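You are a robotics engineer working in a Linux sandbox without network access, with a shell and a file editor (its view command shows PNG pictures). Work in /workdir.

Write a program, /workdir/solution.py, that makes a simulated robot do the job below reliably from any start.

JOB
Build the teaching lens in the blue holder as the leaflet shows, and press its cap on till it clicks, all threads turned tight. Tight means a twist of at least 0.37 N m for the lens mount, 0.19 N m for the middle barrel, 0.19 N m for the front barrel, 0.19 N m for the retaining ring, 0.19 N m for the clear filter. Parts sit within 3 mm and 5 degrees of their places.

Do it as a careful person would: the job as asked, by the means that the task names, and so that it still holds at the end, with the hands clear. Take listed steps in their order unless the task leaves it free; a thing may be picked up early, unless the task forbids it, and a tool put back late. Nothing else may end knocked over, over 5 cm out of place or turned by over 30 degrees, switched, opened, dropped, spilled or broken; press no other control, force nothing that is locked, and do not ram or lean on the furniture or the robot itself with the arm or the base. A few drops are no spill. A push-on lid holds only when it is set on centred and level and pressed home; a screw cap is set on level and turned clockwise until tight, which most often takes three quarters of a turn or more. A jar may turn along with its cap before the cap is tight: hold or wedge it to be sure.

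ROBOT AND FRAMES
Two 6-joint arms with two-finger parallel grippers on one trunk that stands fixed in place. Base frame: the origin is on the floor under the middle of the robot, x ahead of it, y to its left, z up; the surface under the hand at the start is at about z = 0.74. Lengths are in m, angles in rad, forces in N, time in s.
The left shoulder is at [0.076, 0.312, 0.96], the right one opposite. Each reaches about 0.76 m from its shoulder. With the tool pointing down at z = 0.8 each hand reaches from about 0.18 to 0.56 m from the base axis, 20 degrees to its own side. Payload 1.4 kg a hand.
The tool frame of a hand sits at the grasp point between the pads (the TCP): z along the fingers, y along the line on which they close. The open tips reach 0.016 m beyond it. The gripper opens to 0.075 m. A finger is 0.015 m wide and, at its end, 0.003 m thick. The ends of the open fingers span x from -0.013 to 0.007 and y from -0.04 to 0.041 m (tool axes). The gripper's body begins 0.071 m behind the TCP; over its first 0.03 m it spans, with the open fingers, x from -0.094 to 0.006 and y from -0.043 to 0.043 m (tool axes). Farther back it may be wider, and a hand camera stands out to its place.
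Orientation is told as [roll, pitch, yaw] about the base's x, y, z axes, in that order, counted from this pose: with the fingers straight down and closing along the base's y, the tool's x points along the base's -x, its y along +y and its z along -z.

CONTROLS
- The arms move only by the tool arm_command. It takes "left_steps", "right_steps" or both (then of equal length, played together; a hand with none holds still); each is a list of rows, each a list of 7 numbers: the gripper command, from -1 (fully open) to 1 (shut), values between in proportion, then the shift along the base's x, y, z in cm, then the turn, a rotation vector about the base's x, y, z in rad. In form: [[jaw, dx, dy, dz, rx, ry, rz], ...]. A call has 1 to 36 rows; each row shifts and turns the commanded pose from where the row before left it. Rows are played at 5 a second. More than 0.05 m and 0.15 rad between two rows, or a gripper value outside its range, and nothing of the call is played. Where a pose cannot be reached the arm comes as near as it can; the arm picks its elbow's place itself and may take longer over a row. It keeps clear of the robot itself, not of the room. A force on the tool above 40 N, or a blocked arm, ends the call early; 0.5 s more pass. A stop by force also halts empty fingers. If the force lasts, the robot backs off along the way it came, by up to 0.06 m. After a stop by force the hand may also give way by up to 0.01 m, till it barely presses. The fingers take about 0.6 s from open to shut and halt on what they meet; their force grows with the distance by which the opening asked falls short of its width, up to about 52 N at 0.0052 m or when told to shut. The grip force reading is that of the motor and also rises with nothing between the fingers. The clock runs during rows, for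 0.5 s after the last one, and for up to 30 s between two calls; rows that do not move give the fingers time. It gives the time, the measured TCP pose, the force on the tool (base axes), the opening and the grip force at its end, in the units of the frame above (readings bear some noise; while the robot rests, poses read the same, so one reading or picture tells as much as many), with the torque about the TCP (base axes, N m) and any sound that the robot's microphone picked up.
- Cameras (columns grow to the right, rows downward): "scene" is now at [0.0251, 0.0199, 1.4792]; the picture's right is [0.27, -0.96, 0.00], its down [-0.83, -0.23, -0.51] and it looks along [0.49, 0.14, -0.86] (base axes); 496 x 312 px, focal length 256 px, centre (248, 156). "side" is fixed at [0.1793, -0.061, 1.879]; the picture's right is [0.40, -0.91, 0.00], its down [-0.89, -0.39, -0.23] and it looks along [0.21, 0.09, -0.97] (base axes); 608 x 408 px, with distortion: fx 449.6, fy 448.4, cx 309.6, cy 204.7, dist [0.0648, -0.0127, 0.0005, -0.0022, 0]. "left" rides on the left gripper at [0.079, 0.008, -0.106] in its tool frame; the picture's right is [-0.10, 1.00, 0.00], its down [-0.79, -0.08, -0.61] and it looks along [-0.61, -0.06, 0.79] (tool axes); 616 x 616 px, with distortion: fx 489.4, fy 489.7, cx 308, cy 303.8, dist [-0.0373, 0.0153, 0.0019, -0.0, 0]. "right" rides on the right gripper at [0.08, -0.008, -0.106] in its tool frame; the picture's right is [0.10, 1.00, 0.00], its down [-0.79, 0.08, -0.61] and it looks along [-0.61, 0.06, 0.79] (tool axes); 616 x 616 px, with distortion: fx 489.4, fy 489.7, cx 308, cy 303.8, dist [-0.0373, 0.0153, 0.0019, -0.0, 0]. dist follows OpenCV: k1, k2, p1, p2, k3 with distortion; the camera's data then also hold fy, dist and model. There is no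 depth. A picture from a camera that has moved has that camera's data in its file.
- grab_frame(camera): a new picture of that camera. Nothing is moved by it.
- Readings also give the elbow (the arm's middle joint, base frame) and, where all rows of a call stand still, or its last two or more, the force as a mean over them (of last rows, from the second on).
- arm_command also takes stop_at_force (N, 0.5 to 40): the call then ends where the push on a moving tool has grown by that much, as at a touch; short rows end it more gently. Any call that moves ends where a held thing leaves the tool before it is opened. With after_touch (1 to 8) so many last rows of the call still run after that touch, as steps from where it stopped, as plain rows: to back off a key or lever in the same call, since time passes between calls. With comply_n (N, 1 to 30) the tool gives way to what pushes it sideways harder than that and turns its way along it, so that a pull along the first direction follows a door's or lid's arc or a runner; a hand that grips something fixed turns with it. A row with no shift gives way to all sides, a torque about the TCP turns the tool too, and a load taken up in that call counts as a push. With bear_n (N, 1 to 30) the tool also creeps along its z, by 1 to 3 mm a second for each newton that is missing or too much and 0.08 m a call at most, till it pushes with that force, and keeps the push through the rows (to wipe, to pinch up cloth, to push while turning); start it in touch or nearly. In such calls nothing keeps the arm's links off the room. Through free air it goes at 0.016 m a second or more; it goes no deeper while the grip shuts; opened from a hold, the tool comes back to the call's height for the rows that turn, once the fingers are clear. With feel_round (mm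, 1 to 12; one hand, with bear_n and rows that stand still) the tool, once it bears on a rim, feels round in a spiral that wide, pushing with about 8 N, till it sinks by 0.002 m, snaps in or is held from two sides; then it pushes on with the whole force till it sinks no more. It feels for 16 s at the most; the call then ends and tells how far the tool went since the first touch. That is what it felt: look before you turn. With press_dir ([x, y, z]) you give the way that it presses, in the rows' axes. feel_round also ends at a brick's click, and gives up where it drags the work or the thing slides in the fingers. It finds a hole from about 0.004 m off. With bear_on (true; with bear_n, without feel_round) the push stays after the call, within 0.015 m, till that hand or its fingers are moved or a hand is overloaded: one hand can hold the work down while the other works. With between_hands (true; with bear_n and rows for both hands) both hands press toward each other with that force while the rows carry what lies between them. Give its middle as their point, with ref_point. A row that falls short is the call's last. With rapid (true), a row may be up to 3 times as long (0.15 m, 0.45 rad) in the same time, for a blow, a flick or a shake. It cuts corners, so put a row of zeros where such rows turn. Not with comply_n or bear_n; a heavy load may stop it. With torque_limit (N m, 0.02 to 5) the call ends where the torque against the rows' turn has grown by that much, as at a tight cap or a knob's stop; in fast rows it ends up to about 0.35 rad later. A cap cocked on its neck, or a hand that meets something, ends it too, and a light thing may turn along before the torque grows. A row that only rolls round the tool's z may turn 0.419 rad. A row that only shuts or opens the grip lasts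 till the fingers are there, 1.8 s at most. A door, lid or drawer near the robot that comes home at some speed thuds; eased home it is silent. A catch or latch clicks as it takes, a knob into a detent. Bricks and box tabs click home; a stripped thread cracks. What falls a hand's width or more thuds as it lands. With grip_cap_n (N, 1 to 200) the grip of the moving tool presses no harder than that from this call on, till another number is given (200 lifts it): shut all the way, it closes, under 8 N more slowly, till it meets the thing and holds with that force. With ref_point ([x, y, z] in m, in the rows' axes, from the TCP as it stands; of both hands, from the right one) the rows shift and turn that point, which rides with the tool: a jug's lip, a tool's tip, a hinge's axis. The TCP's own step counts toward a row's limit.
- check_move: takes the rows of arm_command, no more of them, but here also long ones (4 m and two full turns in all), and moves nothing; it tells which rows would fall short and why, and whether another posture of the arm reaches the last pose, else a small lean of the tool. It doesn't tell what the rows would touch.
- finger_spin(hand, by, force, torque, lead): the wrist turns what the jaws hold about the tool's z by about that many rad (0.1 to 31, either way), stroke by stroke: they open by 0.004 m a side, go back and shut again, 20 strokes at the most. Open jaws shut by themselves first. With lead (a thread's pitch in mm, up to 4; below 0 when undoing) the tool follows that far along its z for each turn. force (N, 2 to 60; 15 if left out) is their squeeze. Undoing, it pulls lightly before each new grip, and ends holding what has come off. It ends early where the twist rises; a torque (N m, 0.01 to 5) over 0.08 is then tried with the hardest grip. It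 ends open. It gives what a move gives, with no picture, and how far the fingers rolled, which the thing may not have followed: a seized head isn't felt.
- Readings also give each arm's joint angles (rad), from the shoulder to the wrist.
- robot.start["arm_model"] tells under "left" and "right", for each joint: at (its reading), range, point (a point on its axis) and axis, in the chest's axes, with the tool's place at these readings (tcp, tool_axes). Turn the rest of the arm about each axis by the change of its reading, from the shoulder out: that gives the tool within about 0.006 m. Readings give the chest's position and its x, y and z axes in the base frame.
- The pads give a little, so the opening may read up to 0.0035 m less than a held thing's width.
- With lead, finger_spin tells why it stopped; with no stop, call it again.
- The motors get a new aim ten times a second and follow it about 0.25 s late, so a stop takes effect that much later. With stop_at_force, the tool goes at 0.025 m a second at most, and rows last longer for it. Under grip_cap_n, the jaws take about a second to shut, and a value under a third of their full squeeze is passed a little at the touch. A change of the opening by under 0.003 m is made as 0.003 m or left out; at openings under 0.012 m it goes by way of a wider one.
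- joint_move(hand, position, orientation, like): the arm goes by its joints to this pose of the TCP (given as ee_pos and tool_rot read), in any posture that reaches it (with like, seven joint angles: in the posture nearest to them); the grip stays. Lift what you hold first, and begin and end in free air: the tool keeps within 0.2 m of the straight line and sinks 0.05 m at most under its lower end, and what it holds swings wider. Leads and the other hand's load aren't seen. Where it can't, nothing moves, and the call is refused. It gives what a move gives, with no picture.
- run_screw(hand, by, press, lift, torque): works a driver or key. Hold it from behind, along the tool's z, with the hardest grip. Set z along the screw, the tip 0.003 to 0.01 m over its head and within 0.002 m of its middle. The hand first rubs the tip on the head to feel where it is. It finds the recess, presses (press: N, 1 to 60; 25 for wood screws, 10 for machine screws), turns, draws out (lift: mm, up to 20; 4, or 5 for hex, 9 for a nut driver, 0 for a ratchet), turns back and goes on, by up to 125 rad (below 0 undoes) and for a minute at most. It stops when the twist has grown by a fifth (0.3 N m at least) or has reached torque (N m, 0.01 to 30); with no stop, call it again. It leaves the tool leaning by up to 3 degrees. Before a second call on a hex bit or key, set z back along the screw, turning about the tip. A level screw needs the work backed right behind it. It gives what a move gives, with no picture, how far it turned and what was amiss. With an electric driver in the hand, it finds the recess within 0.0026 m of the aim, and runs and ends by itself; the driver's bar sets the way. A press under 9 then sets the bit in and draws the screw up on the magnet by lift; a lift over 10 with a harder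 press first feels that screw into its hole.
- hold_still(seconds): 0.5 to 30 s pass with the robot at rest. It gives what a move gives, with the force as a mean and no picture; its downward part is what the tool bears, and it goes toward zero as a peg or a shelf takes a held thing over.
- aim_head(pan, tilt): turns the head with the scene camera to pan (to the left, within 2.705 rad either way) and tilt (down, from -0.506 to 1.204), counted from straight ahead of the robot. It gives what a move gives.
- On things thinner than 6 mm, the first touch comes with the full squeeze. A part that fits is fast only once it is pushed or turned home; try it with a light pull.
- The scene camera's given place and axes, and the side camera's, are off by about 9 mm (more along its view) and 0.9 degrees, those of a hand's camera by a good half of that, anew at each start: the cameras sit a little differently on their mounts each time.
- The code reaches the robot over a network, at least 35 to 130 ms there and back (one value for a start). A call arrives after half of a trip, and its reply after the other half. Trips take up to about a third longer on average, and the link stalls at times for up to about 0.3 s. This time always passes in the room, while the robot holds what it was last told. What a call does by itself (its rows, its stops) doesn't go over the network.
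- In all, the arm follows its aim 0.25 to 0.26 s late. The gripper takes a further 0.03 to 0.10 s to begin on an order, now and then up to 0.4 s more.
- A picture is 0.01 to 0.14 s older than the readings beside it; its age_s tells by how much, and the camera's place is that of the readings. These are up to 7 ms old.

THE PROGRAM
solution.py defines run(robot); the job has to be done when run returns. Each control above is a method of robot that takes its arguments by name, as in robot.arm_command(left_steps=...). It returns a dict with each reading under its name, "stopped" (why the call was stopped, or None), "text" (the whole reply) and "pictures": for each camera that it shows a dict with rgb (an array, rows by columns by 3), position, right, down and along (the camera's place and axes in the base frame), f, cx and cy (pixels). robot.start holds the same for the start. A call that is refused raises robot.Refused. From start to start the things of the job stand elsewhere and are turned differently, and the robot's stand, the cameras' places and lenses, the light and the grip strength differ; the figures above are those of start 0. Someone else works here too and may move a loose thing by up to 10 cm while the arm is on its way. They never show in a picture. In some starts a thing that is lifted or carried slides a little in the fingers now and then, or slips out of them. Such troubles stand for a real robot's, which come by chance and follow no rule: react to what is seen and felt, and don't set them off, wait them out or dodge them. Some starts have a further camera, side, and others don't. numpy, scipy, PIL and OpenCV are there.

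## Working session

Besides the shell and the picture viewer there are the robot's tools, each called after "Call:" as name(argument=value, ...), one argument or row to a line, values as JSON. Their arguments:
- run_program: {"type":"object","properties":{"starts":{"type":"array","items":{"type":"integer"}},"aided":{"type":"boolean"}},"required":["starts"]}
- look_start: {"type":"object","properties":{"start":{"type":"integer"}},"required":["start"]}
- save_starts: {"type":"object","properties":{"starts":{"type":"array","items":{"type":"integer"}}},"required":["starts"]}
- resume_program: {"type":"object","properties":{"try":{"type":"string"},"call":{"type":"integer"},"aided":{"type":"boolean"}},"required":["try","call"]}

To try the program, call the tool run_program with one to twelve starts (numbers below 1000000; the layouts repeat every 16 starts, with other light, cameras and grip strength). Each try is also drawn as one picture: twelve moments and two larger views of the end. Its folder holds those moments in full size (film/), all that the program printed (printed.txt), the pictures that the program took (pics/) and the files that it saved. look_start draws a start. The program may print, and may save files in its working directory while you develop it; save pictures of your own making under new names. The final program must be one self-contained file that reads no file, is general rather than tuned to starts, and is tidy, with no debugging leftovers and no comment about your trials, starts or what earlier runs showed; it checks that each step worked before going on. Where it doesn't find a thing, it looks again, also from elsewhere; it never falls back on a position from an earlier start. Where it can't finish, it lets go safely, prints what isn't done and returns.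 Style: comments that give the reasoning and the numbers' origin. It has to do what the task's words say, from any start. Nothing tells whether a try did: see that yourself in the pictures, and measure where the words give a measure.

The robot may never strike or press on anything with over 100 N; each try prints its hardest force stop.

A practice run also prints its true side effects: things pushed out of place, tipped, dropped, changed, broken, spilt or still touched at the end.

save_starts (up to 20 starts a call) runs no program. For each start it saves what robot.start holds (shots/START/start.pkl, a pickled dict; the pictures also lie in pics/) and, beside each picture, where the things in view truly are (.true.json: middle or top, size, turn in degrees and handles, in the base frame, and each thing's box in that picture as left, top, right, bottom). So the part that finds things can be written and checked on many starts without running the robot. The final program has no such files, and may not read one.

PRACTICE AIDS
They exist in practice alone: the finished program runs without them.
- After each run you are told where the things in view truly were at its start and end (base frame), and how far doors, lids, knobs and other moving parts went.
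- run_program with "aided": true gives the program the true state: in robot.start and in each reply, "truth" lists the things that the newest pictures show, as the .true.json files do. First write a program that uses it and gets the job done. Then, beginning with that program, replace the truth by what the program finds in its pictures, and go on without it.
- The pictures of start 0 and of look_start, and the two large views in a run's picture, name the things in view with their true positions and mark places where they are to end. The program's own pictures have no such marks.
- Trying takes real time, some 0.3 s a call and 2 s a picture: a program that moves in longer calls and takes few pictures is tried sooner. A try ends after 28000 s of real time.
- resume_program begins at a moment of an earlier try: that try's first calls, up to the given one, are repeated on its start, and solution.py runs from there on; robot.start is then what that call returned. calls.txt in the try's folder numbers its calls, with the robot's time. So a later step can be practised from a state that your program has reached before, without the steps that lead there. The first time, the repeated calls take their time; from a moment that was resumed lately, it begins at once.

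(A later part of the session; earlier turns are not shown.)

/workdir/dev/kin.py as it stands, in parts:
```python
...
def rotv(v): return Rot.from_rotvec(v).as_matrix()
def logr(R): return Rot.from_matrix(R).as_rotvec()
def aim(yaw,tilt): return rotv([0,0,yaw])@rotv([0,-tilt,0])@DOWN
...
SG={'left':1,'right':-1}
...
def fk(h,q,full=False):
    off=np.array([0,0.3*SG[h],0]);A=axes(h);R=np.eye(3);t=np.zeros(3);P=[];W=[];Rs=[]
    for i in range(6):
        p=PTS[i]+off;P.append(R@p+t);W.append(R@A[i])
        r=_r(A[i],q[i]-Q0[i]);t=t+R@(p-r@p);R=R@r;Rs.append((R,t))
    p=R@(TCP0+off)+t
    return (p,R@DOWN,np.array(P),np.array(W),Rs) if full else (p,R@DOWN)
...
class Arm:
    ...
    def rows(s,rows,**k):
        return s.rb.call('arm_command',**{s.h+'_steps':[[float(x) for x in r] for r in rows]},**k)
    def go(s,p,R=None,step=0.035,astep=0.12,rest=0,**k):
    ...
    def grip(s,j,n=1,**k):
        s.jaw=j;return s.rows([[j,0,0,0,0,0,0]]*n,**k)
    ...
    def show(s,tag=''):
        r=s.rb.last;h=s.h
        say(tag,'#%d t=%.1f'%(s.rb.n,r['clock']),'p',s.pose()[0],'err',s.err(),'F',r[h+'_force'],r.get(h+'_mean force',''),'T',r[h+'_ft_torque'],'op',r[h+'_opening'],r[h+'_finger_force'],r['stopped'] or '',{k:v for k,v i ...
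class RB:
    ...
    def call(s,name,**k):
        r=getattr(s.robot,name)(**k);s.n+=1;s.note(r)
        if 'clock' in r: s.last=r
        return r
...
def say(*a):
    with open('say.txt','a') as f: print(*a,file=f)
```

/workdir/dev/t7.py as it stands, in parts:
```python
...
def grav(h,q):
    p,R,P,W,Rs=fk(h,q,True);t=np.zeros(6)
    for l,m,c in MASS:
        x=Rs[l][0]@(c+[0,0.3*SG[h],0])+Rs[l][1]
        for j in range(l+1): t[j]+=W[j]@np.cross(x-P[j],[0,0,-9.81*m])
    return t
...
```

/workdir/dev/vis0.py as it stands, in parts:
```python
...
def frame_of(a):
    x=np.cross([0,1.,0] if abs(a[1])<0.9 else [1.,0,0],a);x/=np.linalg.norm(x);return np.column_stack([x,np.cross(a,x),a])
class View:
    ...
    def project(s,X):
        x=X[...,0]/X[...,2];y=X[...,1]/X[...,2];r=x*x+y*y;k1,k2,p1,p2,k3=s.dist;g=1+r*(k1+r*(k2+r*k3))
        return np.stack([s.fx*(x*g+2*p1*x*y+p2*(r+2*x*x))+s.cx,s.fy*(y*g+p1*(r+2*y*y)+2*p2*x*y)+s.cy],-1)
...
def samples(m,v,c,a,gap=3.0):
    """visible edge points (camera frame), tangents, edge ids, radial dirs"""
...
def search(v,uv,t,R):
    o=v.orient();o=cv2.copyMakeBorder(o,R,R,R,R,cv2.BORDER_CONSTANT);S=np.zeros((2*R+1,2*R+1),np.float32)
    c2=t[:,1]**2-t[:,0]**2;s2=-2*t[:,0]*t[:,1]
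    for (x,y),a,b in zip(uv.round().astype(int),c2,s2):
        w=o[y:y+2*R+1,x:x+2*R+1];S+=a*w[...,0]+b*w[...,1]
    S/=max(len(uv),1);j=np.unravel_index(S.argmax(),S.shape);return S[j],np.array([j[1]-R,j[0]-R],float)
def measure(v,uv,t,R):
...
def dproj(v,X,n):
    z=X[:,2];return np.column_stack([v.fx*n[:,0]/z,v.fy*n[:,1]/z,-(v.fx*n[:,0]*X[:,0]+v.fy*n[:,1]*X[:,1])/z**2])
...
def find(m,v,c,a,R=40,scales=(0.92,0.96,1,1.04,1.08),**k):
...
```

Call:
run_program(
  starts=[5,12,11],
  aided=true,
)

```text
start 5: the program ran to its end; ended at 264 s after 230 calls; force stops 0; side effects: none; picture: runs/007_start5/film.png
truly, at the start (base frame, m): small lens cell middle [0.411, -0.242, 0.752], turned 82.0 degrees; aperture ring middle [0.318, 0.563, 0.749], turned 153.0 degrees; iris unit middle [0.48, 0.224, 0.749], turned -145.0 degrees; flat lens cell middle [0.51, -0.128, 0.747], turned 110.0 degrees; focus ring middle [0.374, 0.122, 0.752], turned -144.0 degrees; large lens cell middle [0.466, 0.042, 0.75], turned 154.0 degrees; lens mount middle [0.583, 0.242, 0.757], turned -8.0 degrees; middle barrel middle [0.437, -0.044, 0.76], turned 110.0 degrees; front barrel middle [0.607, 0.149, 0.762], turned 25.0 degrees; retaining ring middle [0.593, -0.083, 0.751], turned 118.0 degrees; clear filter middle [0.662, 0.252, 0.745], turned -86.0 degrees; front cap middle [0.618, 0.04, 0.746], turned 162.0 degrees
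truly, at the end (base frame, m): small lens cell middle [0.411, -0.242, 0.752], turned 82.0 degrees; aperture ring middle [0.318, 0.563, 0.749], turned 153.0 degrees; iris unit middle [0.48, 0.224, 0.749], turned -145.0 degrees; flat lens cell middle [0.51, -0.128, 0.747], turned 110.0 degrees; focus ring middle [0.374, 0.122, 0.752], turned -144.0 degrees; large lens cell middle [0.466, 0.042, 0.75], turned 154.0 degrees; lens mount middle [0.583, 0.242, 0.757], turned -8.0 degrees; middle barrel middle [0.437, -0.044, 0.76], turned 110.0 degrees; front barrel middle [0.607, 0.149, 0.762], turned 25.0 degrees; retaining ring middle [0.593, -0.083, 0.751], turned 118.0 degrees; clear filter middle [0.662, 0.252, 0.745], turned -86.0 degrees; front cap middle [0.618, 0.04, 0.746], turned 162.0 degrees

start 12: the program ran to its end; ended at 296 s after 230 calls; force stops 0; side effects: none; picture: runs/007_start12/film.png
truly, at the start (base frame, m): small lens cell middle [0.385, -0.005, 0.752], turned -115.0 degrees; aperture ring middle [0.328, 0.164, 0.749], turned -89.0 degrees; iris unit middle [0.553, 0.364, 0.749], turned -103.0 degrees; flat lens cell middle [0.363, -0.289, 0.747], turned -10.0 degrees; focus ring middle [0.437, 0.177, 0.752], turned -20.0 degrees; large lens cell middle [0.645, 0.137, 0.75], turned -72.0 degrees; lens mount middle [0.297, 0.547, 0.757], turned 111.0 degrees; middle barrel middle [0.638, 0.036, 0.76], turned 134.0 degrees; front barrel middle [0.555, -0.122, 0.762], turned 57.0 degrees; retaining ring middle [0.504, -0.027, 0.751], turned -84.0 degrees; clear filter middle [0.64, 0.253, 0.745], turned 171.0 degrees; front cap middle [0.537, 0.21, 0.746], turned 171.0 degrees
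truly, at the end (base frame, m): small lens cell middle [0.385, -0.005, 0.752], turned -115.0 degrees; aperture ring middle [0.328, 0.164, 0.749], turned -89.0 degrees; iris unit middle [0.553, 0.364, 0.749], turned -103.0 degrees; flat lens cell middle [0.363, -0.289, 0.747], turned -10.0 degrees; focus ring middle [0.437, 0.177, 0.752], turned -20.0 degrees; large lens cell middle [0.645, 0.137, 0.75], turned -72.0 degrees; lens mount middle [0.361, 0.526, 0.757], turned 115.0 degrees; middle barrel middle [0.638, 0.036, 0.76], turned 134.0 degrees; front barrel middle [0.555, -0.122, 0.762], turned 57.0 degrees; retaining ring middle [0.504, -0.027, 0.751], turned -84.0 degrees; clear filter middle [0.64, 0.253, 0.745], turned 171.0 degrees; front cap middle [0.537, 0.21, 0.746], turned 171.0 degrees

start 11: the program ran to its end; ended at 295 s after 230 calls; force stops 0; side effects: none; picture: runs/007_start11/film.png
truly, at the start (base frame, m): small lens cell middle [0.553, 0.077, 0.752], turned -104.0 degrees; aperture ring middle [0.443, 0.099, 0.749], turned 62.0 degrees; iris unit middle [0.559, 0.333, 0.749], turned -134.0 degrees; flat lens cell middle [0.538, -0.206, 0.747], turned -64.0 degrees; focus ring middle [0.333, 0.621, 0.752], turned -81.0 degrees; large lens cell middle [0.593, 0.235, 0.75], turned -162.0 degrees; lens mount middle [0.342, 0.088, 0.757], turned 134.0 degrees; middle barrel middle [0.389, -0.069, 0.76], turned 34.0 degrees; front barrel middle [0.631, 0.046, 0.762], turned 90.0 degrees; retaining ring middle [0.567, -0.079, 0.751], turned -114.0 degrees; clear filter middle [0.421, 0.188, 0.745], turned -85.0 degrees; front cap middle [0.671, -0.156, 0.746], turned 35.0 degrees
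truly, at the end (base frame, m): small lens cell middle [0.553, 0.077, 0.752], turned -104.0 degrees; aperture ring middle [0.443, 0.099, 0.749], turned 62.0 degrees; iris unit middle [0.559, 0.333, 0.749], turned -134.0 degrees; flat lens cell middle [0.538, -0.206, 0.747], turned -64.0 degrees; focus ring middle [0.283, 0.638, 0.752], turned -80.0 degrees; large lens cell middle [0.593, 0.235, 0.75], turned -162.0 degrees; lens mount middle [0.342, 0.088, 0.757], turned 134.0 degrees; middle barrel middle [0.389, -0.069, 0.76], turned 34.0 degrees; front barrel middle [0.631, 0.046, 0.762], turned 90.0 degrees; retaining ring middle [0.567, -0.079, 0.751], turned -114.0 degrees; clear filter middle [0.421, 0.188, 0.745], turned -85.0 degrees; front cap middle [0.671, -0.156, 0.746], turned 35.0 degrees
```

```bash
cd /workdir/dev; cat > fing.py <<'EOF'
from kin import *;from vis0 import *;from t7 import CAM,grav
def cam(h,x):
    u,_,w=np.linalg.svd(CAM[h][1]);return CAM[h][0]+x[:3],rotv(x[3:])@u@w
FV=np.array([[7.55,19.97,-47.0],[6.73,6.86,-13.48],[6.03,2.42,14.89],[4.76,0,15.16],[-7.93,0,14.57],[-34.57,0,-24.0]])
SEG=[(0,1,14),(1,2,8),(2,3,2),(3,4,5),(4,5,22)]
def fpts(w):
    P=[];T=[]
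    for s in(1,-1):
        for a,b,n in SEG:
            t=((np.arange(n)+.5)/n*0.84+0.08)[:,None];p=(FV[a]*(1-t)+FV[b]*t)*1e-3+[0,w/2,0];P.append(p*[1,s,1]);T.append(np.tile((FV[b]-FV[a])*[1,s,1],(n,1)))
    return np.concatenate(P),np.concatenate(T)
def flin(v,h,x,w,R):
    p,Rc=cam(h,x);P,T=fpts(w);X=(P-p)@Rc;uv=v.project(X);t=v.project(X+T@Rc*1e-5)-uv;t/=np.linalg.norm(t,axis=1)[:,None]
    k=(uv>3).all(1)&(uv<612).all(1);uv,t,X,P=uv[k],t[k],X[k],P[k]
    if R==0: return uv,t
    n,off,q=measure(v,uv,t,R);g=dproj(v,X,n)@Rc.T
    return np.column_stack([-g,-np.cross(P-p,g)]),off,q
S=np.array([0.005]*3+[0.006]*3)
def mount(h,views):
    best=(-1,);p,Rc=cam(h,np.zeros(6))
    for v in views[:3]:
      for dz in(-0.016,-0.008,0,0.008,0.016):
        x1=np.r_[Rc[:,2]*dz,0,0,0];sc,d=search(v,*flin(v,h,x1,0.075,0),50)
        if sc>best[0]: best=(sc,np.r_[x1[:3]-Rc[:,:2]@d*0.135/490,0,0,0])
    x=best[1]
    for R in(8,6,4,3,2,2,2):
        J,off,q=map(np.concatenate,zip(*[flin(v,h,x,0.075,R) for v in views]));d=np.zeros(6)
        for it in range(4):
            w=q/(1+((off-J@d)/(0.4*R))**2)**2/len(views);H=(J.T*w)@J+np.diag(1/S**2);d=np.linalg.solve(H,J.T@(w*off)-x/S**2)
        x=x+d
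    return x,H
def fmask(v,pc,Rc,w,grow=4):
    m=np.zeros((v.h,v.w),np.uint8)
    for s in(1,-1):
        for hull in ([(6,2.5,15),(5,0,15.2),(-8,0,14.6),(-8,2.5,14.6),(6.7,7,-13.5),(6.7,0,-13.5),(-27.5,0,-13.5)],[(6.7,7,-13.5),(6.7,0,-13.5),(-27.5,0,-13.5),(8,26,-60),(8,0,-60),(-60,0,-60)]):
            P=(np.array(hull)*1e-3+[0,w/2,0])*[1,s,1];X=(P-pc)@Rc;uv=X[:,:2]/X[:,2:]*v.fx*0.992+[v.cx,v.cy]
            cv2.fillConvexPoly(m,cv2.convexHull(uv.round().astype(np.int32)),1)
    X=(np.array([[0.008,-0.08,-0.054],[0.008,0.08,-0.054]])-pc)@Rc;uv=X[:,:2]/X[:,2:]*v.fx+[v.cx,v.cy]
    cv2.fillConvexPoly(m,np.vstack([uv,uv[::-1]+[0,400]]).round().astype(np.int32),1)
    return cv2.dilate(m,np.ones((2*grow+1,)*2,np.uint8))
EOF
cat > t9.py <<'EOF'
from fing import *;from mont import *;from models1 import M
import sys,glob
def holder_of(L):
    p=L[0]['pic'];im=p['rgb'].astype(int)
    m=((im[...,2]-im[...,0]>35)&(im[...,2]-im[...,1]>15)).astype(np.uint8)
    n,l,st,ce=cv2.connectedComponentsWithStats(m);i=np.argmax(st[1:,4])+1
    r=(ce[i][0]-p['cx'])/p['f']*p['right']+(ce[i][1]-p['cy'])/p['f']*p['down']+p['along']
    return (p['position']+r*(0.755-p['position'][2])/r[2])[:2]
def pose(h,q,x):
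    p,R=fk(h,q+x[:6]);pc,Rc=cam(h,x[6:12]);return p+R@pc+x[12:15],R@Rc
def jac(h,q,x):
    p,R=pose(h,q,x);J=np.zeros((6,len(x)))
    for i in range(15):
        d=np.zeros(len(x));d[i]=1e-5;p1,R1=pose(h,q,x+d);J[:,i]=np.r_[p1-p,logr(R1@R.T)]/1e-5
    return p,R,J
out=[]
for run in sys.argv[1:]:
    L=pickle.load(open(f'../runs/{run}/log.pkl','rb'));H0=holder_of(L)
    for h in SG:
        E=[e for e in L if e['cam']==h];Vs=[View(e['pic']) for e in E];xm,Hm=mount(h,Vs[:8]);mask=fmask(Vs[0],*cam(h,xm),0.075)
        x=np.zeros(17);x[6:12]=xm;C=np.diag(np.r_[[0.03]*6,[0.001]*3,[0.005]*3,[0.002]*3,0.01,0.01]**2)
        for ps in (0,1):
          for e,v in list(zip(E,Vs))[:(10 if ps==0 else 999)]:
            v.mask=mask;q=np.array(e['read'][h+'_joint angles'])[[0,1,3,4,5,6]]
            T={k:np.r_[t['centre'][:2],0.74] for k,t in e['truth'].items() if k!='leaflet'};T['holder']=np.r_[H0+x[15:],0.74]
            p,R,J=jac(h,q,x);n=len(x);xs=np.r_[x,np.zeros(6)];Cs=np.zeros((n+6,n+6));Cs[:n,:n]=C;Cs[n:,n:]=np.diag([0.002**2]*3+[0.008**2]*3);J=np.hstack([J,np.eye(6)]);x0=xs.copy();obs=[]
            for k in sorted(T,key=lambda k:np.linalg.norm(T[k]-p)):
                d=J@(xs-x0);p1=p+d[:3];R1=rotv(d[3:])@R;P=T[k].copy()
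                if k=='holder': P[:2]=H0+xs[15:17]
                c=R1.T@(P-p1);a=R1[2]
                if c[2]<0.08 or np.linalg.norm(c)>0.42 or abs(c[0]/c[2])>0.6 or abs(c[1]/c[2])>0.6: continue
                v.mask=None;n0=len(samples(M[k],v,c,a)[0]);v.mask=mask
                if len(samples(M[k],v,c,a)[0])<0.75*n0 or n0<20: continue
                sk=lambda u:np.array([[0,-u[2],u[1]],[u[2],0,-u[0]],[-u[1],u[0],0]])
                G=np.vstack([R1.T@(-J[:3]+sk(P-p1)@J[3:]),-frame_of(a)[:,:2].T@R1.T@J[3:]])
                if k=='holder': G[:3,15:17]+=R1.T[:,:2]
                Sg=G@Cs@G.T;Rr=int(np.clip(3*np.sqrt(max(Sg[0,0],Sg[1,1]))*490/c[2],5,60))
                f=find(M[k],v,c,a,R=Rr,scales=(0.94,0.97,1,1.03,1.06) if Rr>25 else (0.99,1.01),sig=(0.01,0.03))
                if f is None or f['score']<0.45: continue
                z=np.r_[f['c']-c,frame_of(a)[:,:2].T@np.cross(a,f['a'])];Rm=np.linalg.inv(f['H']*0.3+np.diag([1e2]*3+[1]*2))+np.diag([0.0005**2]*3+[0.004**2]*2);Rm[:3,:3]+=np.outer(c,c)*0.01**2
                if z@np.linalg.solve(Sg+Rm,z)>25: continue
                K=Cs@G.T@np.linalg.inv(Sg+Rm);xs=xs+K@z;Cs=Cs-K@G@Cs;obs.append((k,P,f['c'],f['a'],f['H'],f['score']))
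            x=xs[:n];C=Cs[:n,:n];d=J@(xs-x0);v._o=None
            if ps: out.append(dict(run=run,h=h,q=q,tag=e['tag'],i=[j for j,ee in enumerate(L) if ee is e][0],obs=obs,p=p+d[:3],R=rotv(d[3:])@R,xm=xm,gp=v.p,gR=v.R,H0=H0+x[15:]))
        print(run,h,np.degrees(x[:6]).round(2),(xm*1e3).round(1),(x[6:]*1e3).round(1),np.mean([len(o['obs']) for o in out[-len(E):]]),flush=True)
pickle.dump(out,open('obs_%s.pkl'%sys.argv[1],'wb'))
EOF
export OMP_NUM_THREADS=1; (python3 t9.py 007_start5 004_start13 & python3 t9.py 007_start12 ; wait; python3 t9.py 007_start11 & python3 t9.py 004_start14; wait)
```

```text
007_start12 left [-0.11 -0.65  0.37 -4.07 -0.81  2.74] [  3.6   3.1 -11.8  -1.5   2.5  -0. ] [  5.1   3.6 -12.6   0.7   4.3  -2.3 -17.1   2.8   1.   -3.8   4.8] 2.933333333333333
007_start5 left [-0.09 -0.39  1.11  0.97 -0.63 -5.21] [-5.1  0.1  4.3  2.6  1.4  4.7] [-3.4  0.4  2.9  3.   3.8  6.5  8.9 -2.   0.6  6.8 -8.5] 3.35
007_start12 right [ 0.23 -0.6   1.01 -1.91  0.3  -0.12] [ 1.3  4.5 -6.1  4.5 -0.3 -4.9] [ 2.5  5.  -6.9  7.  -0.8 -6.6 -3.5 -1.2  0.6 -3.6  4.5] 2.8055555555555554
007_start5 right [-0.06  0.33  0.03  0.03  1.46  3.53] [-1.9  6.5 -0.2 -4.5 -0.6  1.7] [-1.   7.6 -1.7 -3.7 -0.1 -0.   0.1  0.3  0.7  7.2 -9.4] 2.638888888888889
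004_start13 left [ 0.17  0.03  0.27 -1.21  0.46  1.23] [-0.3  1.9 -8.1 -7.5 -1.2  3.5] [ 0.8  2.4 -9.7 -4.6 -4.5  1.7 -3.8  0.4  1.5 -6.   1.5] 2.2083333333333335
004_start13 right [-0.09 -0.76  1.24 -2.04 -0.21 -0.99] [ 6.3  1.4 -5.8 -5.8 -1.6  0. ] [ 7.2  1.9 -6.2 -6.6 -4.5 -2.2 -2.9 -0.9  0.5  0.   0. ] 2.5
004_start14 left [-0.2  -0.45  1.26 -1.31 -0.2   4.23] [ 2.6  1.4 -0.5 -1.5  0.3  2.1] [ 3.5  1.  -1.1  1.1 -2.5  1.5 -0.2  2.6  1.6  4.6 11.7] 2.4827586206896552
004_start14 right [ 0.99  0.9  -0.91  2.72  4.   -0.74] [-5.7  0.5  8.3 -5.8 -4.6  0.3] [-5.9  0.2  8.  -5.2 -2.4  0.9  6.   2.8 -2.   0.   0. ] 2.0833333333333335
007_start11 left [-0.22 -0.24  0.52  2.38 -0.41 -1.11] [ -6.    6.7   0.6 -20.    2.4   9.1] [ -5.2   7.4  -0.1 -19.9   3.9   8.1  10.6   0.2  -1.3   4.1   5.8] 3.1333333333333333
007_start11 right [-0.24  1.76 -1.37  5.69  1.94 -1.47] [ 4.2  2.4 -0.9  2.6  5.9  3.3] [ 4.3  2.6 -2.3  0.5  9.   2.  15.6  2.5 -0.6  4.5  4.4] 2.3333333333333335
```

```bash
cd /workdir/dev; cat > t10.py <<'EOF'
from fing import *;from mont import *;from models1 import M
import glob
from scipy.optimize import least_squares
from scipy.sparse import lil_matrix
D=[o for f in sorted(glob.glob('obs_0*.pkl')) for o in pickle.load(open(f,'rb')) if len(o['obs'])>=2]
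names=list(M);LM={}
for o in D:
    for k,P,*_ in o['obs']:
        key=(o['run'],k)+(() if k=='holder' else tuple(P[:2]));LM.setdefault(key,(len(LM),P))
nI=len(D);nL=len(LM);N=6*nI+2*nL+2*len(names);x=np.zeros(N)
sk=lambda u:np.array([[0,-u[2],u[1]],[u[2],0,-u[0]],[-u[1],u[0],0]])
prior=np.r_[np.tile([0.02]*3+[0.05]*3,nI),np.concatenate([[0.02,0.02] if k[1]=='holder' else [0.0003,0.0003] for k in LM]),np.tile([0.02,0.001],len(names))]
for it in range(8):
    H=np.diag(1/prior**2);b=-x/prior**2;res={k:[] for k in names}
    for i,o in enumerate(D):
        p=o['p']+x[6*i:6*i+3];R=rotv(x[6*i+3:6*i+6])@o['R'];o['pt'],o['Rt']=p,R
        for k,P,c,a,Hf,sc in o['obs']:
            j,P0=LM[(o['run'],k)+(() if k=='holder' else tuple(P[:2]))];j=6*nI+2*j;m=6*nI+2*nL+2*names.index(k)
            P=P0+[x[j],x[j+1],x[m+1]];F=frame_of(a)[:,:2]
            r=np.r_[R.T@(P-p)-c*(1+x[m]),F.T@np.cross(a,R[2])]
            G=np.zeros((5,10));G[:3,:3]=-R.T;G[:3,3:6]=R.T@sk(P-p);G[3:,3:6]=-F.T@R.T;G[:3,6:8]=R.T[:,:2];G[:3,8]=-c;G[:3,9]=R[2]
            Rm=np.linalg.inv(Hf+np.diag([1e2]*3+[1]*2))+np.diag([0.00015**2]*3+[0.003**2]*2);Rm[:3,:3]+=np.outer(c,c)*0.002**2
            W=np.linalg.inv(Rm);e=r@W@r;W=W/(1+e/10);idx=np.r_[6*i:6*i+6,j,j+1,m,m+1]
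            H[np.ix_(idx,idx)]+=G.T@W@G;b[idx]-=G.T@W@r;u=c/np.linalg.norm(c)
            res[k].append([e,r[:3]@u/np.linalg.norm(c)*100,np.linalg.norm(np.cross(r[:3],u))*1000,*np.degrees(r[3:]),sc])
    x+=np.linalg.solve(H,b)
C=np.linalg.inv(H)
for n,k in enumerate(names):
    r=np.array(res[k]);m=6*nI+2*nL+2*n
    print('%16s n=%3d scale %.4f+-%.4f dz %.2f'%(k,len(r),x[m],C[m,m]**.5,x[m+1]*1e3),'med',np.median(abs(r),0).round(2),'p95',np.percentile(abs(r),95,axis=0).round(2)[:5],'tiltbias',np.median(r[:,3:5],0).round(2))
for i,o in enumerate(D): o['C']=C[6*i:6*i+6,6*i:6*i+6]
pickle.dump((D,{k:(x[6*nI+2*nL+2*n],x[6*nI+2*nL+2*n+1]) for n,k in enumerate(names)},{k:P+[x[6*nI+2*j],x[6*nI+2*j+1],0] for k,(j,P) in LM.items()}),open('ba.pkl','wb'))
for o in D:
    if o['run']=='007_start12' and o['h']=='left':
        pc,Rc=cam(o['h'],o['xm']);Rt=o['Rt']@Rc.T;pt=o['pt']-Rt@pc;p,R=fk(o['h'],o['q'])
        print(o['tag'],len(o['obs']),o['q'].round(2),'dp',((pt-p)*1000).round(1),'dw',np.degrees(logr(Rt@R.T)).round(1),'tool',np.degrees(logr(R.T@Rt)).round(1),'sd %.1f %.2f'%(np.trace(o['C'][:3,:3])**.5*1e3,np.degrees(np.trace(o['C'][3:,3:])**.5)))
EOF
python3 t10.py
```

```text
          holder n=122 scale -0.0258+-0.0005 dz -1.40 med [0.62 0.12 0.08 0.08 0.09 0.6 ] p95 [5.2  0.9  0.31 0.3  0.35] tiltbias [-0.01 -0.  ]
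      lens mount n= 57 scale -0.0021+-0.0007 dz -0.00 med [0.48 0.05 0.07 0.16 0.07 0.76] p95 [2.19 0.42 0.2  0.4  0.3 ] tiltbias [0.07 0.01]
   middle barrel n= 78 scale -0.0078+-0.0007 dz 0.64 med [2.37 0.25 0.16 0.25 0.19 0.64] p95 [16.17  0.85  0.47  0.76  1.19] tiltbias [-0.16 -0.02]
    front barrel n= 62 scale -0.0055+-0.0008 dz 0.08 med [2.62 0.14 0.17 0.41 0.23 0.67] p95 [14.69  0.67  0.63  1.25  1.2 ] tiltbias [-0.05 -0.13]
 small lens cell n= 89 scale -0.0136+-0.0008 dz 0.32 med [0.95 0.28 0.12 0.25 0.19 0.81] p95 [3.12 0.99 0.26 0.6  0.76] tiltbias [-0.18  0.11]
 large lens cell n=100 scale -0.0087+-0.0006 dz 0.12 med [0.7  0.18 0.08 0.18 0.16 0.81] p95 [2.51 0.63 0.23 0.61 0.66] tiltbias [0.   0.05]
  flat lens cell n= 36 scale -0.0091+-0.0012 dz 0.36 med [0.69 0.12 0.08 0.2  0.18 0.78] p95 [2.15 1.06 0.17 0.83 0.63] tiltbias [ 0.04 -0.07]
       iris unit n= 55 scale -0.0108+-0.0010 dz 0.39 med [0.34 0.11 0.07 0.1  0.09 0.83] p95 [1.66 1.05 0.23 0.52 0.34] tiltbias [-0.03  0.03]
   aperture ring n= 64 scale -0.0229+-0.0007 dz 0.29 med [0.81 0.12 0.06 0.22 0.11 0.82] p95 [3.01 0.46 0.16 0.55 0.28] tiltbias [-0.21  0.01]
      focus ring n= 57 scale -0.0036+-0.0008 dz 0.14 med [1.49 0.16 0.11 0.18 0.27 0.74] p95 [6.06 1.4  0.46 0.56 0.66] tiltbias [ 0.15 -0.25]
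  retaining ring n= 80 scale -0.0082+-0.0007 dz 0.05 med [1.19 0.18 0.08 0.18 0.16 0.63] p95 [7.58 0.94 0.23 0.97 0.4 ] tiltbias [-0.09  0.11]
    clear filter n= 67 scale -0.0134+-0.0008 dz 0.49 med [0.95 0.23 0.09 0.21 0.15 0.68] p95 [50.9   1.51  0.63  1.46  1.21] tiltbias [-0.05  0.02]
       front cap n= 73 scale -0.0117+-0.0008 dz -0.85 med [0.97 0.32 0.11 0.3  0.27 0.72] p95 [37.11  1.27  0.64  1.58  0.74] tiltbias [-0.12  0.16]
rand 2 [ 0.64  0.19  2.07  0.4   1.35 -0.38] dp [-7.6 -7.3 11.5] dw [-3.8 -1.9  2. ] tool [-0.9 -4.3 -1.8] sd 2.5 0.47
rand 4 [ 0.33  0.86  1.08  1.02  1.51 -0.32] dp [-3.9 -5.   3.9] dw [-2.8 -3.6  2.4] tool [-0.4 -4.6 -2.4] sd 1.1 0.22
rand 2 [ 0.78  0.8   1.06  1.21  1.54 -0.47] dp [ -9.1 -10.4   2.3] dw [-3.6 -2.4  2.7] tool [-1.3 -4.1 -2.6] sd 2.3 0.48
rand 2 [-0.07  0.65  1.56  0.55  1.76  0.45] dp [-0.6  0.2  6.9] dw [-2.1 -5.   2.2] tool [ 3.1 -3.1 -3.8] sd 1.9 0.44
rand 2 [0.44 0.38 2.   0.71 1.58 0.28] dp [-3.3 -7.8  2.3] dw [-3.  -3.9  2.8] tool [ 2.2 -4.3 -3. ] sd 1.5 0.35
rand 3 [ 0.56  0.65  1.37  0.7   1.39 -0.4 ] dp [-6.7 -6.5  9.4] dw [-3.4 -2.5  2.3] tool [-1.3 -4.2 -1.9] sd 1.7 0.31
rand 2 [-0.1   0.53  1.52  0.73  1.65  0.19] dp [-1.   2.5  6.1] dw [-1.8 -4.7  2.6] tool [ 2.  -3.9 -3.5] sd 2.6 0.50
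rand 5 [0.2  0.8  1.15 1.02 1.66 0.44] dp [-2.  -4.   4.2] dw [-2.6 -4.4  2.6] tool [ 3.  -3.6 -3.3] sd 1.1 0.20
rand 6 [0.35 0.34 1.79 0.54 1.59 0.02] dp [-4.6 -4.2  9.5] dw [-3.7 -3.4  2.4] tool [ 1.  -4.4 -3.2] sd 1.0 0.16
rand 5 [0.48 0.46 1.72 0.55 1.88 0.6 ] dp [-4.4 -6.5  9.3] dw [-4.4 -3.8  2.2] tool [ 3.3 -2.9 -4.4] sd 1.0 0.17
rand 4 [ 0.34  0.75  1.37  0.74  1.55 -0.1 ] dp [-3.7 -5.4  6. ] dw [-3.1 -3.5  2.4] tool [ 0.6 -4.5 -2.7] sd 1.1 0.22
rand 3 [ 0.36 -0.1   2.34  0.35  1.63  0.08] dp [-5.  -4.7 10.3] dw [-4.1 -3.6  2. ] tool [ 1.5 -4.6 -3.3] sd 1.6 0.25
rand 3 [ 0.35  1.03  0.76  1.28  1.54 -0.41] dp [-7.2 -2.7 -0.9] dw [-2.7 -3.1  2.7] tool [-0.5 -4.1 -2.7] sd 1.5 0.31
rand 4 [ 0.32  0.69  1.16  1.31  1.57 -0.01] dp [-3.9 -5.   0.4] dw [-2.6 -4.3  2.7] tool [ 1.1 -4.9 -2.7] sd 1.8 0.31
rand 3 [ 0.56  0.3   1.89  0.95  1.57 -0.62] dp [-6.7 -7.1  1.2] dw [-3.3 -3.7  3. ] tool [-2.1 -4.4 -3. ] sd 1.5 0.29
rand 3 [0.8  0.19 2.01 0.47 1.64 0.14] dp [-9.  -9.2  9.8] dw [-4.8 -1.8  2.2] tool [ 1.4 -4.3 -3.2] sd 1.8 0.30
rand 2 [0.44 0.24 2.05 0.77 1.64 0.78] dp [-2.4 -8.   3.4] dw [-3.1 -4.2  2.8] tool [ 4.  -2.9 -3.2] sd 1.7 0.40
rand 3 [ 0.61  0.42  1.83  0.56  1.23 -0.79] dp [-6.6 -6.2  8.8] dw [-3.2 -2.1  2.5] tool [-2.7 -3.4 -1.4] sd 1.4 0.27
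rand 2 [-0.14  0.85  0.93  1.2   1.47 -0.56] dp [-1.8  3.3  2. ] dw [-1.2 -4.1  2.6] tool [-1.1 -4.3 -2.4] sd 3.0 0.58
rev 2 [-0.14  0.86  0.94  1.19  1.47 -0.56] dp [-2.1  4.5  2. ] dw [-1.1 -4.1  2.7] tool [-1.2 -4.2 -2.6] sd 2.9 0.58
rev 3 [-0.14  0.86  0.94  1.18  1.47 -0.55] dp [-5.3  2.   1. ] dw [-1.4 -5.5  2.4] tool [-1.4 -5.6 -2.2] sd 2.1 0.37
rev 3 [-0.14  0.86  0.94  1.19  1.47 -0.55] dp [-5.   2.6  0.7] dw [-1.4 -5.5  2.3] tool [-1.3 -5.6 -2.1] sd 2.2 0.38
rev 2 [-0.14  0.86  0.94  1.19  1.47 -0.55] dp [-2.4  3.3  1.6] dw [-1.2 -4.2  2.6] tool [-1.  -4.3 -2.4] sd 3.0 0.58
rand 3 [-0.26  0.71  1.47  0.68  1.18 -0.93] dp [-4.3  4.6  5.1] dw [-0.9 -3.3  2.4] tool [-2.4 -3.1 -1.5] sd 1.4 0.26
rand 5 [0.43 0.4  1.86 0.38 1.78 0.35] dp [-5.3 -7.2 10.3] dw [-4.2 -3.7  2. ] tool [ 2.6 -3.8 -3.8] sd 1.0 0.17
rand 4 [0.33 0.62 1.61 0.6  1.94 0.82] dp [-2.5 -6.8  8.1] dw [-3.7 -4.7  2.2] tool [ 3.9 -2.1 -4.6] sd 1.2 0.22
rand 2 [0.48 0.08 2.29 0.5  1.6  0.11] dp [-4.2 -7.5  6. ] dw [-3.8 -3.5  2.7] tool [ 1.4 -4.6 -3.2] sd 1.3 0.27
rand 3 [ 0.6   0.49  1.76  0.61  1.18 -0.93] dp [-6.6 -6.3  8. ] dw [-2.9 -2.1  2.3] tool [-3.  -2.9 -1.1] sd 1.4 0.29
rand 6 [ 0.34  0.47  1.9   0.23  1.57 -0.02] dp [-5.7 -6.1 11.3] dw [-3.8 -3.4  1.9] tool [ 1.  -4.5 -2.9] sd 0.9 0.15
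rand 2 [-0.12  0.72  1.21  0.97  1.57 -0.  ] dp [-1.2  2.5  3.6] dw [-1.4 -4.6  2.6] tool [ 1.2 -4.4 -3. ] sd 2.6 0.51
rev 2 [-0.13  0.72  1.2   0.97  1.57 -0.  ] dp [-1.4  3.1  3.2] dw [-1.5 -4.3  2.7] tool [ 1.2 -4.1 -3.1] sd 2.6 0.51
rev 2 [-0.12  0.72  1.21  0.97  1.58  0.  ] dp [-0.9  1.1  3.2] dw [-1.4 -4.5  2.5] tool [ 1.3 -4.3 -2.9] sd 2.6 0.50
rev 2 [-0.12  0.72  1.2   0.98  1.58  0.  ] dp [-1.   1.6  3.4] dw [-1.4 -4.5  2.5] tool [ 1.3 -4.3 -2.9] sd 2.6 0.51
rev 2 [-0.12  0.72  1.2   0.97  1.58 -0.  ] dp [-1.1  1.1  3.6] dw [-1.5 -4.5  2.5] tool [ 1.4 -4.3 -2.9] sd 2.6 0.51
rand 4 [0.45 0.12 2.34 0.16 1.82 0.39] dp [-5.  -6.4 10.5] dw [-4.4 -3.8  2. ] tool [ 2.6 -3.8 -4.2] sd 1.1 0.18
rand 3 [0.4  0.65 1.55 0.6  1.75 0.44] dp [-4.5 -7.4  7.7] dw [-3.7 -3.9  2.2] tool [ 2.9 -3.6 -3.6] sd 1.1 0.23
rand 5 [0.34 0.48 1.71 0.78 1.66 0.44] dp [-2.6 -6.8  4.6] dw [-3.  -4.2  2.6] tool [ 2.9 -3.9 -3.2] sd 1.0 0.16
rand 6 [ 0.29  0.33  1.97  0.29  1.46 -0.18] dp [-5.4 -4.3 11.3] dw [-3.4 -3.3  2.1] tool [ 0.1 -4.5 -2.5] sd 1.0 0.16
rand 6 [0.21 0.74 1.17 1.04 1.64 0.35] dp [-2.5 -4.8  4. ] dw [-2.7 -4.1  2.4] tool [ 2.7 -3.7 -3. ] sd 1.1 0.19
rand 6 [0.48 0.66 1.56 0.61 1.99 0.91] dp [-4.1 -8.6  8. ] dw [-4.3 -4.3  2.1] tool [ 4.1 -1.8 -4.7] sd 0.7 0.13
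rev 7 [0.48 0.66 1.57 0.61 1.99 0.91] dp [-3.8 -7.6  7.3] dw [-4.3 -4.3  2.2] tool [ 4.  -1.8 -4.7] sd 0.7 0.12
rev 7 [0.49 0.68 1.55 0.62 1.99 0.92] dp [-4.6 -9.1  7.2] dw [-4.3 -4.2  2.1] tool [ 4.  -1.6 -4.7] sd 0.7 0.12
rev 6 [0.48 0.67 1.55 0.62 1.99 0.92] dp [-4.8 -9.5  7.5] dw [-4.3 -4.2  2. ] tool [ 4.1 -1.7 -4.6] sd 0.7 0.13
rev 7 [0.48 0.69 1.56 0.61 1.99 0.92] dp [-4.2 -9.2  7.9] dw [-4.3 -4.4  2. ] tool [ 4.2 -1.8 -4.6] sd 0.7 0.12
```

```bash
cd /workdir/dev; cat > t11.py <<'EOF'
from fing import *
D,SC,LM=pickle.load(open('ba.pkl','rb'))
from collections import defaultdict
G=defaultdict(list)
for o in D: G[o['run'],o['h']].append(o)
def feats(o,prev):
    h,q=o['h'],o['q'];p,R,P,W,_=fk(h,q,True);pc,Rc=cam(h,o['xm']);c=p+R@pc
    Jq=np.array([np.r_[np.cross(W[j],c-P[j]),W[j]] for j in range(6)]).T;g=grav(h,q)
    F={'off':(Jq,[0.04]*6),'base':(np.vstack([np.eye(3),np.zeros((3,3))]),[0.015]*3),
       'mount':(np.block([[R,np.zeros((3,3))],[np.zeros((3,3)),R@Rc]]),[0.001]*3+[0.004]*3),
       'brot':(np.array([np.r_[np.cross(e,c-P[0]),e] for e in np.eye(3)]).T,[0.01]*3),
       'grav':(Jq[:,1:5]*g[1:5],[0.002,0.002,0.01,0.01]),
       'gain':(Jq*(q-[0,0.5,1.7,0.6,1.57,0]),[0.02]*6),
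       'quad':(Jq*(q-[0,0.5,1.7,0.6,1.57,0])**2,[0.01]*6),
       'sign':(Jq[:,3:5]*np.tanh(g[3:5]/0.1),[0.005]*2),
       'len':(np.array([np.r_[(b-a)/np.linalg.norm(b-a),0,0,0] for a,b in((P[1],P[2]),(P[2],P[3]),(P[3],P[4]))]).T,[0.003]*3),
       'lash':(Jq*(np.tanh((q-prev)/0.005) if prev is not None else 0),[0.004]*6)}
    return F
def run(terms,verbose=False):
    tot=0;n=0;R_=[]
    for key,O in G.items():
        h=key[1];Fs=[]
        for i,o in enumerate(O): Fs.append(feats(o,O[i-1]['q'] if i and O[i-1]['i']==o['i']-1 and o['tag']!='rev' else None))
        sig=np.concatenate([Fs[0][t][1] for t in terms]);x=np.zeros(len(sig))
        for it in range(3):
            H=np.diag(1/sig**2);b=-x/sig**2;rs=[];cost=0
            for o,F in zip(O,Fs):
                J=np.hstack([F[t][0] for t in terms]);p,R=fk(h,o['q']+x[:6]);pc,Rc=cam(h,o['xm']);d=J[:,6:]@x[6:]
                r=np.r_[o['pt']-(p+R@pc),logr(o['Rt']@(R@Rc).T)]-d
                A=np.eye(6);u=R@(np.array([0,0,0.03])-pc);A[:3,3:]=-np.array([[0,-u[2],u[1]],[u[2],0,-u[0]],[-u[1],u[0],0]])
                W=np.linalg.inv(A@o['C']@A.T+np.diag([0.0005**2]*3+[0.001**2]*3));r=A@r;J=A@J
                e=r@W@r;W=W/(1+e/20);cost+=20*np.log1p(e/20);H+=J.T@W@J;b+=J.T@W@r
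                if len(o['obs'])>=4: rs.append(r)
            x+=np.linalg.solve(H,b)
        tot+=cost+((x/sig)**2).sum()+np.linalg.slogdet(H)[1]+2*np.log(sig).sum();n+=len(O);R_+=rs
        if verbose and len(O)>20:
            s=0;txt=''
            for t in terms:
                k=len(Fs[0][t][1]);txt+=' %s %s'%(t,(x[s:s+k]*1000).round(1));s+=k
            print(key,txt)
    R_=np.array(R_);print(terms,'%.0f'%tot,n,'rms mm',(R_[:,:3].std(0)*1000).round(2),'deg',np.degrees(R_[:,3:].std(0)).round(2))
B=['off','base','mount']
run(B)
for t in('brot','grav','gain','quad','sign','len','lash'): run(B+[t])
run(B+['grav','lash'],True)
for t in('brot','gain','quad','sign','len'): run(B+['grav','lash',t])
EOF
python3 t11.py
```

```text
['off', 'base', 'mount'] 3243 276 rms mm [0.58 0.9  0.63] deg [0.16 0.13 0.14]
['off', 'base', 'mount', 'brot'] 2686 276 rms mm [0.5  0.8  0.41] deg [0.13 0.12 0.12]
['off', 'base', 'mount', 'grav'] 2880 276 rms mm [0.45 0.8  0.54] deg [0.16 0.12 0.14]
['off', 'base', 'mount', 'gain'] 2988 276 rms mm [0.43 0.78 0.53] deg [0.16 0.12 0.13]
['off', 'base', 'mount', 'quad'] 3111 276 rms mm [0.5  0.8  0.57] deg [0.16 0.12 0.14]
['off', 'base', 'mount', 'sign'] 3152 276 rms mm [0.55 0.9  0.61] deg [0.16 0.12 0.14]
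['off', 'base', 'mount', 'len'] 2950 276 rms mm [0.43 0.79 0.58] deg [0.16 0.12 0.14]
['off', 'base', 'mount', 'lash'] 3125 276 rms mm [0.52 0.72 0.61] deg [0.16 0.11 0.12]
('004_start14', 'left')  off [ -1.8 -22.4  14.  -19.7  -3.   73.3] base [-0.3  3.1  0.4] mount [ 0.3  0.1  0.8 -2.9  0.5 -0.8] grav [ 1.4  1.4  5.8 -5.7] lash [-1.3 -2.1 -2.9 -3.2 -1.7  0.1]
('007_start11', 'left')  off [ -1.5 -21.    9.9  48.7  -5.4 -16.4] base [12.5  0.7 -5.3] mount [ 0.5  0.3 -1.1  0.6  0.9  0.3] grav [ 1.2 -0.9  8.7  0.8] lash [-1.8 -0.   0.1  0.2 -0.2 -0.6]
('007_start11', 'right')  off [  7.3  -3.6  -3.1 110.5  31.8 -16.6] base [23.9  2.9 -6.6] mount [ 0.4 -0.  -0.  -0.5 -2.  -1.7] grav [ 0.8 -0.8 12.  12.3] lash [-1.6 -0.3 -0.  -0.6 -1.4 -1. ]
('007_start12', 'left')  off [ -1.2 -27.1   2.6 -73.9 -12.3  48.5] base [-17.6   2.9   0.2] mount [ 1.2  0.6 -0.1  0.1 -1.8 -3.4] grav [ 1.7  1.   1.5 10.7] lash [-1.1 -0.1 -0.  -0.7 -0.7 -0.7]
('007_start12', 'right')  off [ -0.1  -0.    9.8 -34.    3.4  -8. ] base [-5.6 -1.1  0.8] mount [ 0.5  0.2 -0.7  2.  -0.9 -1.3] grav [-0.2 -0.3  2.   2.6] lash [-1.7  0.4  0.7  0.2  0.8 -0.5]
('007_start5', 'left')  off [  0.  -26.4  18.8  34.7  -5.6 -91.3] base [ 9.5 -1.9 -4.7] mount [ 0.6  0.4 -0.6 -2.7 -2.3 -1.4] grav [ 1.8 -2.5  9.   8.4] lash [-1.4 -0.8 -0.2 -0.2 -1.  -0.5]
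('007_start5', 'right')  off [  2.2 -42.3  11.3  13.6  25.   62.3] base [ 5.4  1.7 -5.3] mount [ 1.   1.   0.1 -0.4 -0.7 -2.2] grav [ 3.  -0.6 12.4 17.4] lash [-0.9 -1.  -0.7 -1.3  0.8 -0.5]
['off', 'base', 'mount', 'grav', 'lash'] 2852 276 rms mm [0.42 0.68 0.52] deg [0.16 0.11 0.11]
['off', 'base', 'mount', 'grav', 'lash', 'brot'] 2473 276 rms mm [0.38 0.63 0.36] deg [0.11 0.1  0.1 ]
['off', 'base', 'mount', 'grav', 'lash', 'gain'] 2950 276 rms mm [0.4  0.68 0.49] deg [0.16 0.1  0.11]
['off', 'base', 'mount', 'grav', 'lash', 'quad'] 2907 276 rms mm [0.41 0.67 0.48] deg [0.16 0.11 0.11]
['off', 'base', 'mount', 'grav', 'lash', 'sign'] 2848 276 rms mm [0.41 0.68 0.51] deg [0.16 0.11 0.11]
['off', 'base', 'mount', 'grav', 'lash', 'len'] 2826 276 rms mm [0.38 0.68 0.49] deg [0.16 0.1  0.11]
```

```bash
cd /workdir; cat > dev/e5.py <<'EOF'
def run(robot):
    rb=RB(robot);A={h:Arm(rb,h) for h in SG};a=A['left']
    a.go([0.50,0.15,0.86],aim(-0.33,0.38),rest=2);a.show('arrive')
    for i in range(3): rb.call('hold_still',seconds=1);a.show('hold')
    for ax in range(3):
        p0=a.pose()[0];c0=a.p.copy();out=[]
        for sgn in [1]*5+[-1]*8+[1]*3:
            d=np.zeros(3);d[ax]=sgn*0.001;a.go(a.p+d,rest=1);out.append(((a.p-c0)[ax]*1000,*((a.pose()[0]-p0)*1000)))
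        say('axis',ax,'\n',np.array(out).round(1).T)
    rng=np.random.default_rng(0)
    for trial in range(6):
        t=np.array([0.50,0.15,0.85])+rng.uniform(-0.02,0.02,3);a.go(t,rest=1);out=[]
        for i in range(5):
            e=t-a.pose()[0];out.append(e*1000);a.go(a.p+e*0.7,rest=1)
        say('servo',np.array(out).round(1).tolist())
    # contact with the table
    a.grip(1,grip_cap_n=10);a.go([0.36,0.42,0.86],aim(0.3,0.38));a.go([0.36,0.42,0.78],rest=2);a.show('above')
    r=a.rows([[1,0,0,-0.3,0,0,0]]*15,stop_at_force=5);a.show('touch5')
    rb.call('hold_still',seconds=1);a.show('hold')
    for i in range(6): a.rows([[1,0,0,-0.2,0,0,0]]+[[1,0,0,0,0,0,0]]*3);a.show('push2')
    for i in range(5): a.rows([[1,0,0,0.4,0,0,0]]+[[1,0,0,0,0,0,0]]*3);a.show('back4')
    for n in (3,10,20):
        a.rows([[1,0,0,0,0,0,0]]*10,bear_n=n,press_dir=[0,0,-1]);a.show('bear%d'%n)
        a.rows([[1,0,0,0,0,0,0]]*4);a.show('after')
    a.rows([[1,0,0,1,0,0,0]]*2+[[1,0,0,0,0,0,0]]*3);a.show('up20')
EOF
cat dev/kin.py dev/e5.py > solution.py
```

```text
(no output)
```

Call:
run_program(
  starts=[5],
  aided=true,
)

```text
start 5: the program ran to its end; ended at 131 s after 111 calls; force stops 0; side effects: none; picture: runs/008_start5/film.png
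truly, at the start (base frame, m): small lens cell middle [0.411, -0.242, 0.752], turned 82.0 degrees; aperture ring middle [0.318, 0.563, 0.749], turned 153.0 degrees; iris unit middle [0.48, 0.224, 0.749], turned -145.0 degrees; flat lens cell middle [0.51, -0.128, 0.747], turned 110.0 degrees; focus ring middle [0.374, 0.122, 0.752], turned -144.0 degrees; large lens cell middle [0.466, 0.042, 0.75], turned 154.0 degrees; lens mount middle [0.583, 0.242, 0.757], turned -8.0 degrees; middle barrel middle [0.437, -0.044, 0.76], turned 110.0 degrees; front barrel middle [0.607, 0.149, 0.762], turned 25.0 degrees; retaining ring middle [0.593, -0.083, 0.751], turned 118.0 degrees; clear filter middle [0.662, 0.252, 0.745], turned -86.0 degrees; front cap middle [0.618, 0.04, 0.746], turned 162.0 degrees
truly, at the end (base frame, m): small lens cell middle [0.411, -0.242, 0.752], turned 82.0 degrees; aperture ring middle [0.318, 0.563, 0.749], turned 153.0 degrees; iris unit middle [0.48, 0.224, 0.749], turned -145.0 degrees; flat lens cell middle [0.51, -0.128, 0.747], turned 110.0 degrees; focus ring middle [0.374, 0.122, 0.752], turned -144.0 degrees; large lens cell middle [0.466, 0.042, 0.75], turned 154.0 degrees; lens mount middle [0.583, 0.242, 0.757], turned -8.0 degrees; middle barrel middle [0.437, -0.044, 0.76], turned 110.0 degrees; front barrel middle [0.607, 0.149, 0.762], turned 25.0 degrees; retaining ring middle [0.593, -0.083, 0.751], turned 118.0 degrees; clear filter middle [0.662, 0.252, 0.745], turned -86.0 degrees; front cap middle [0.618, 0.04, 0.746], turned 162.0 degrees
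```

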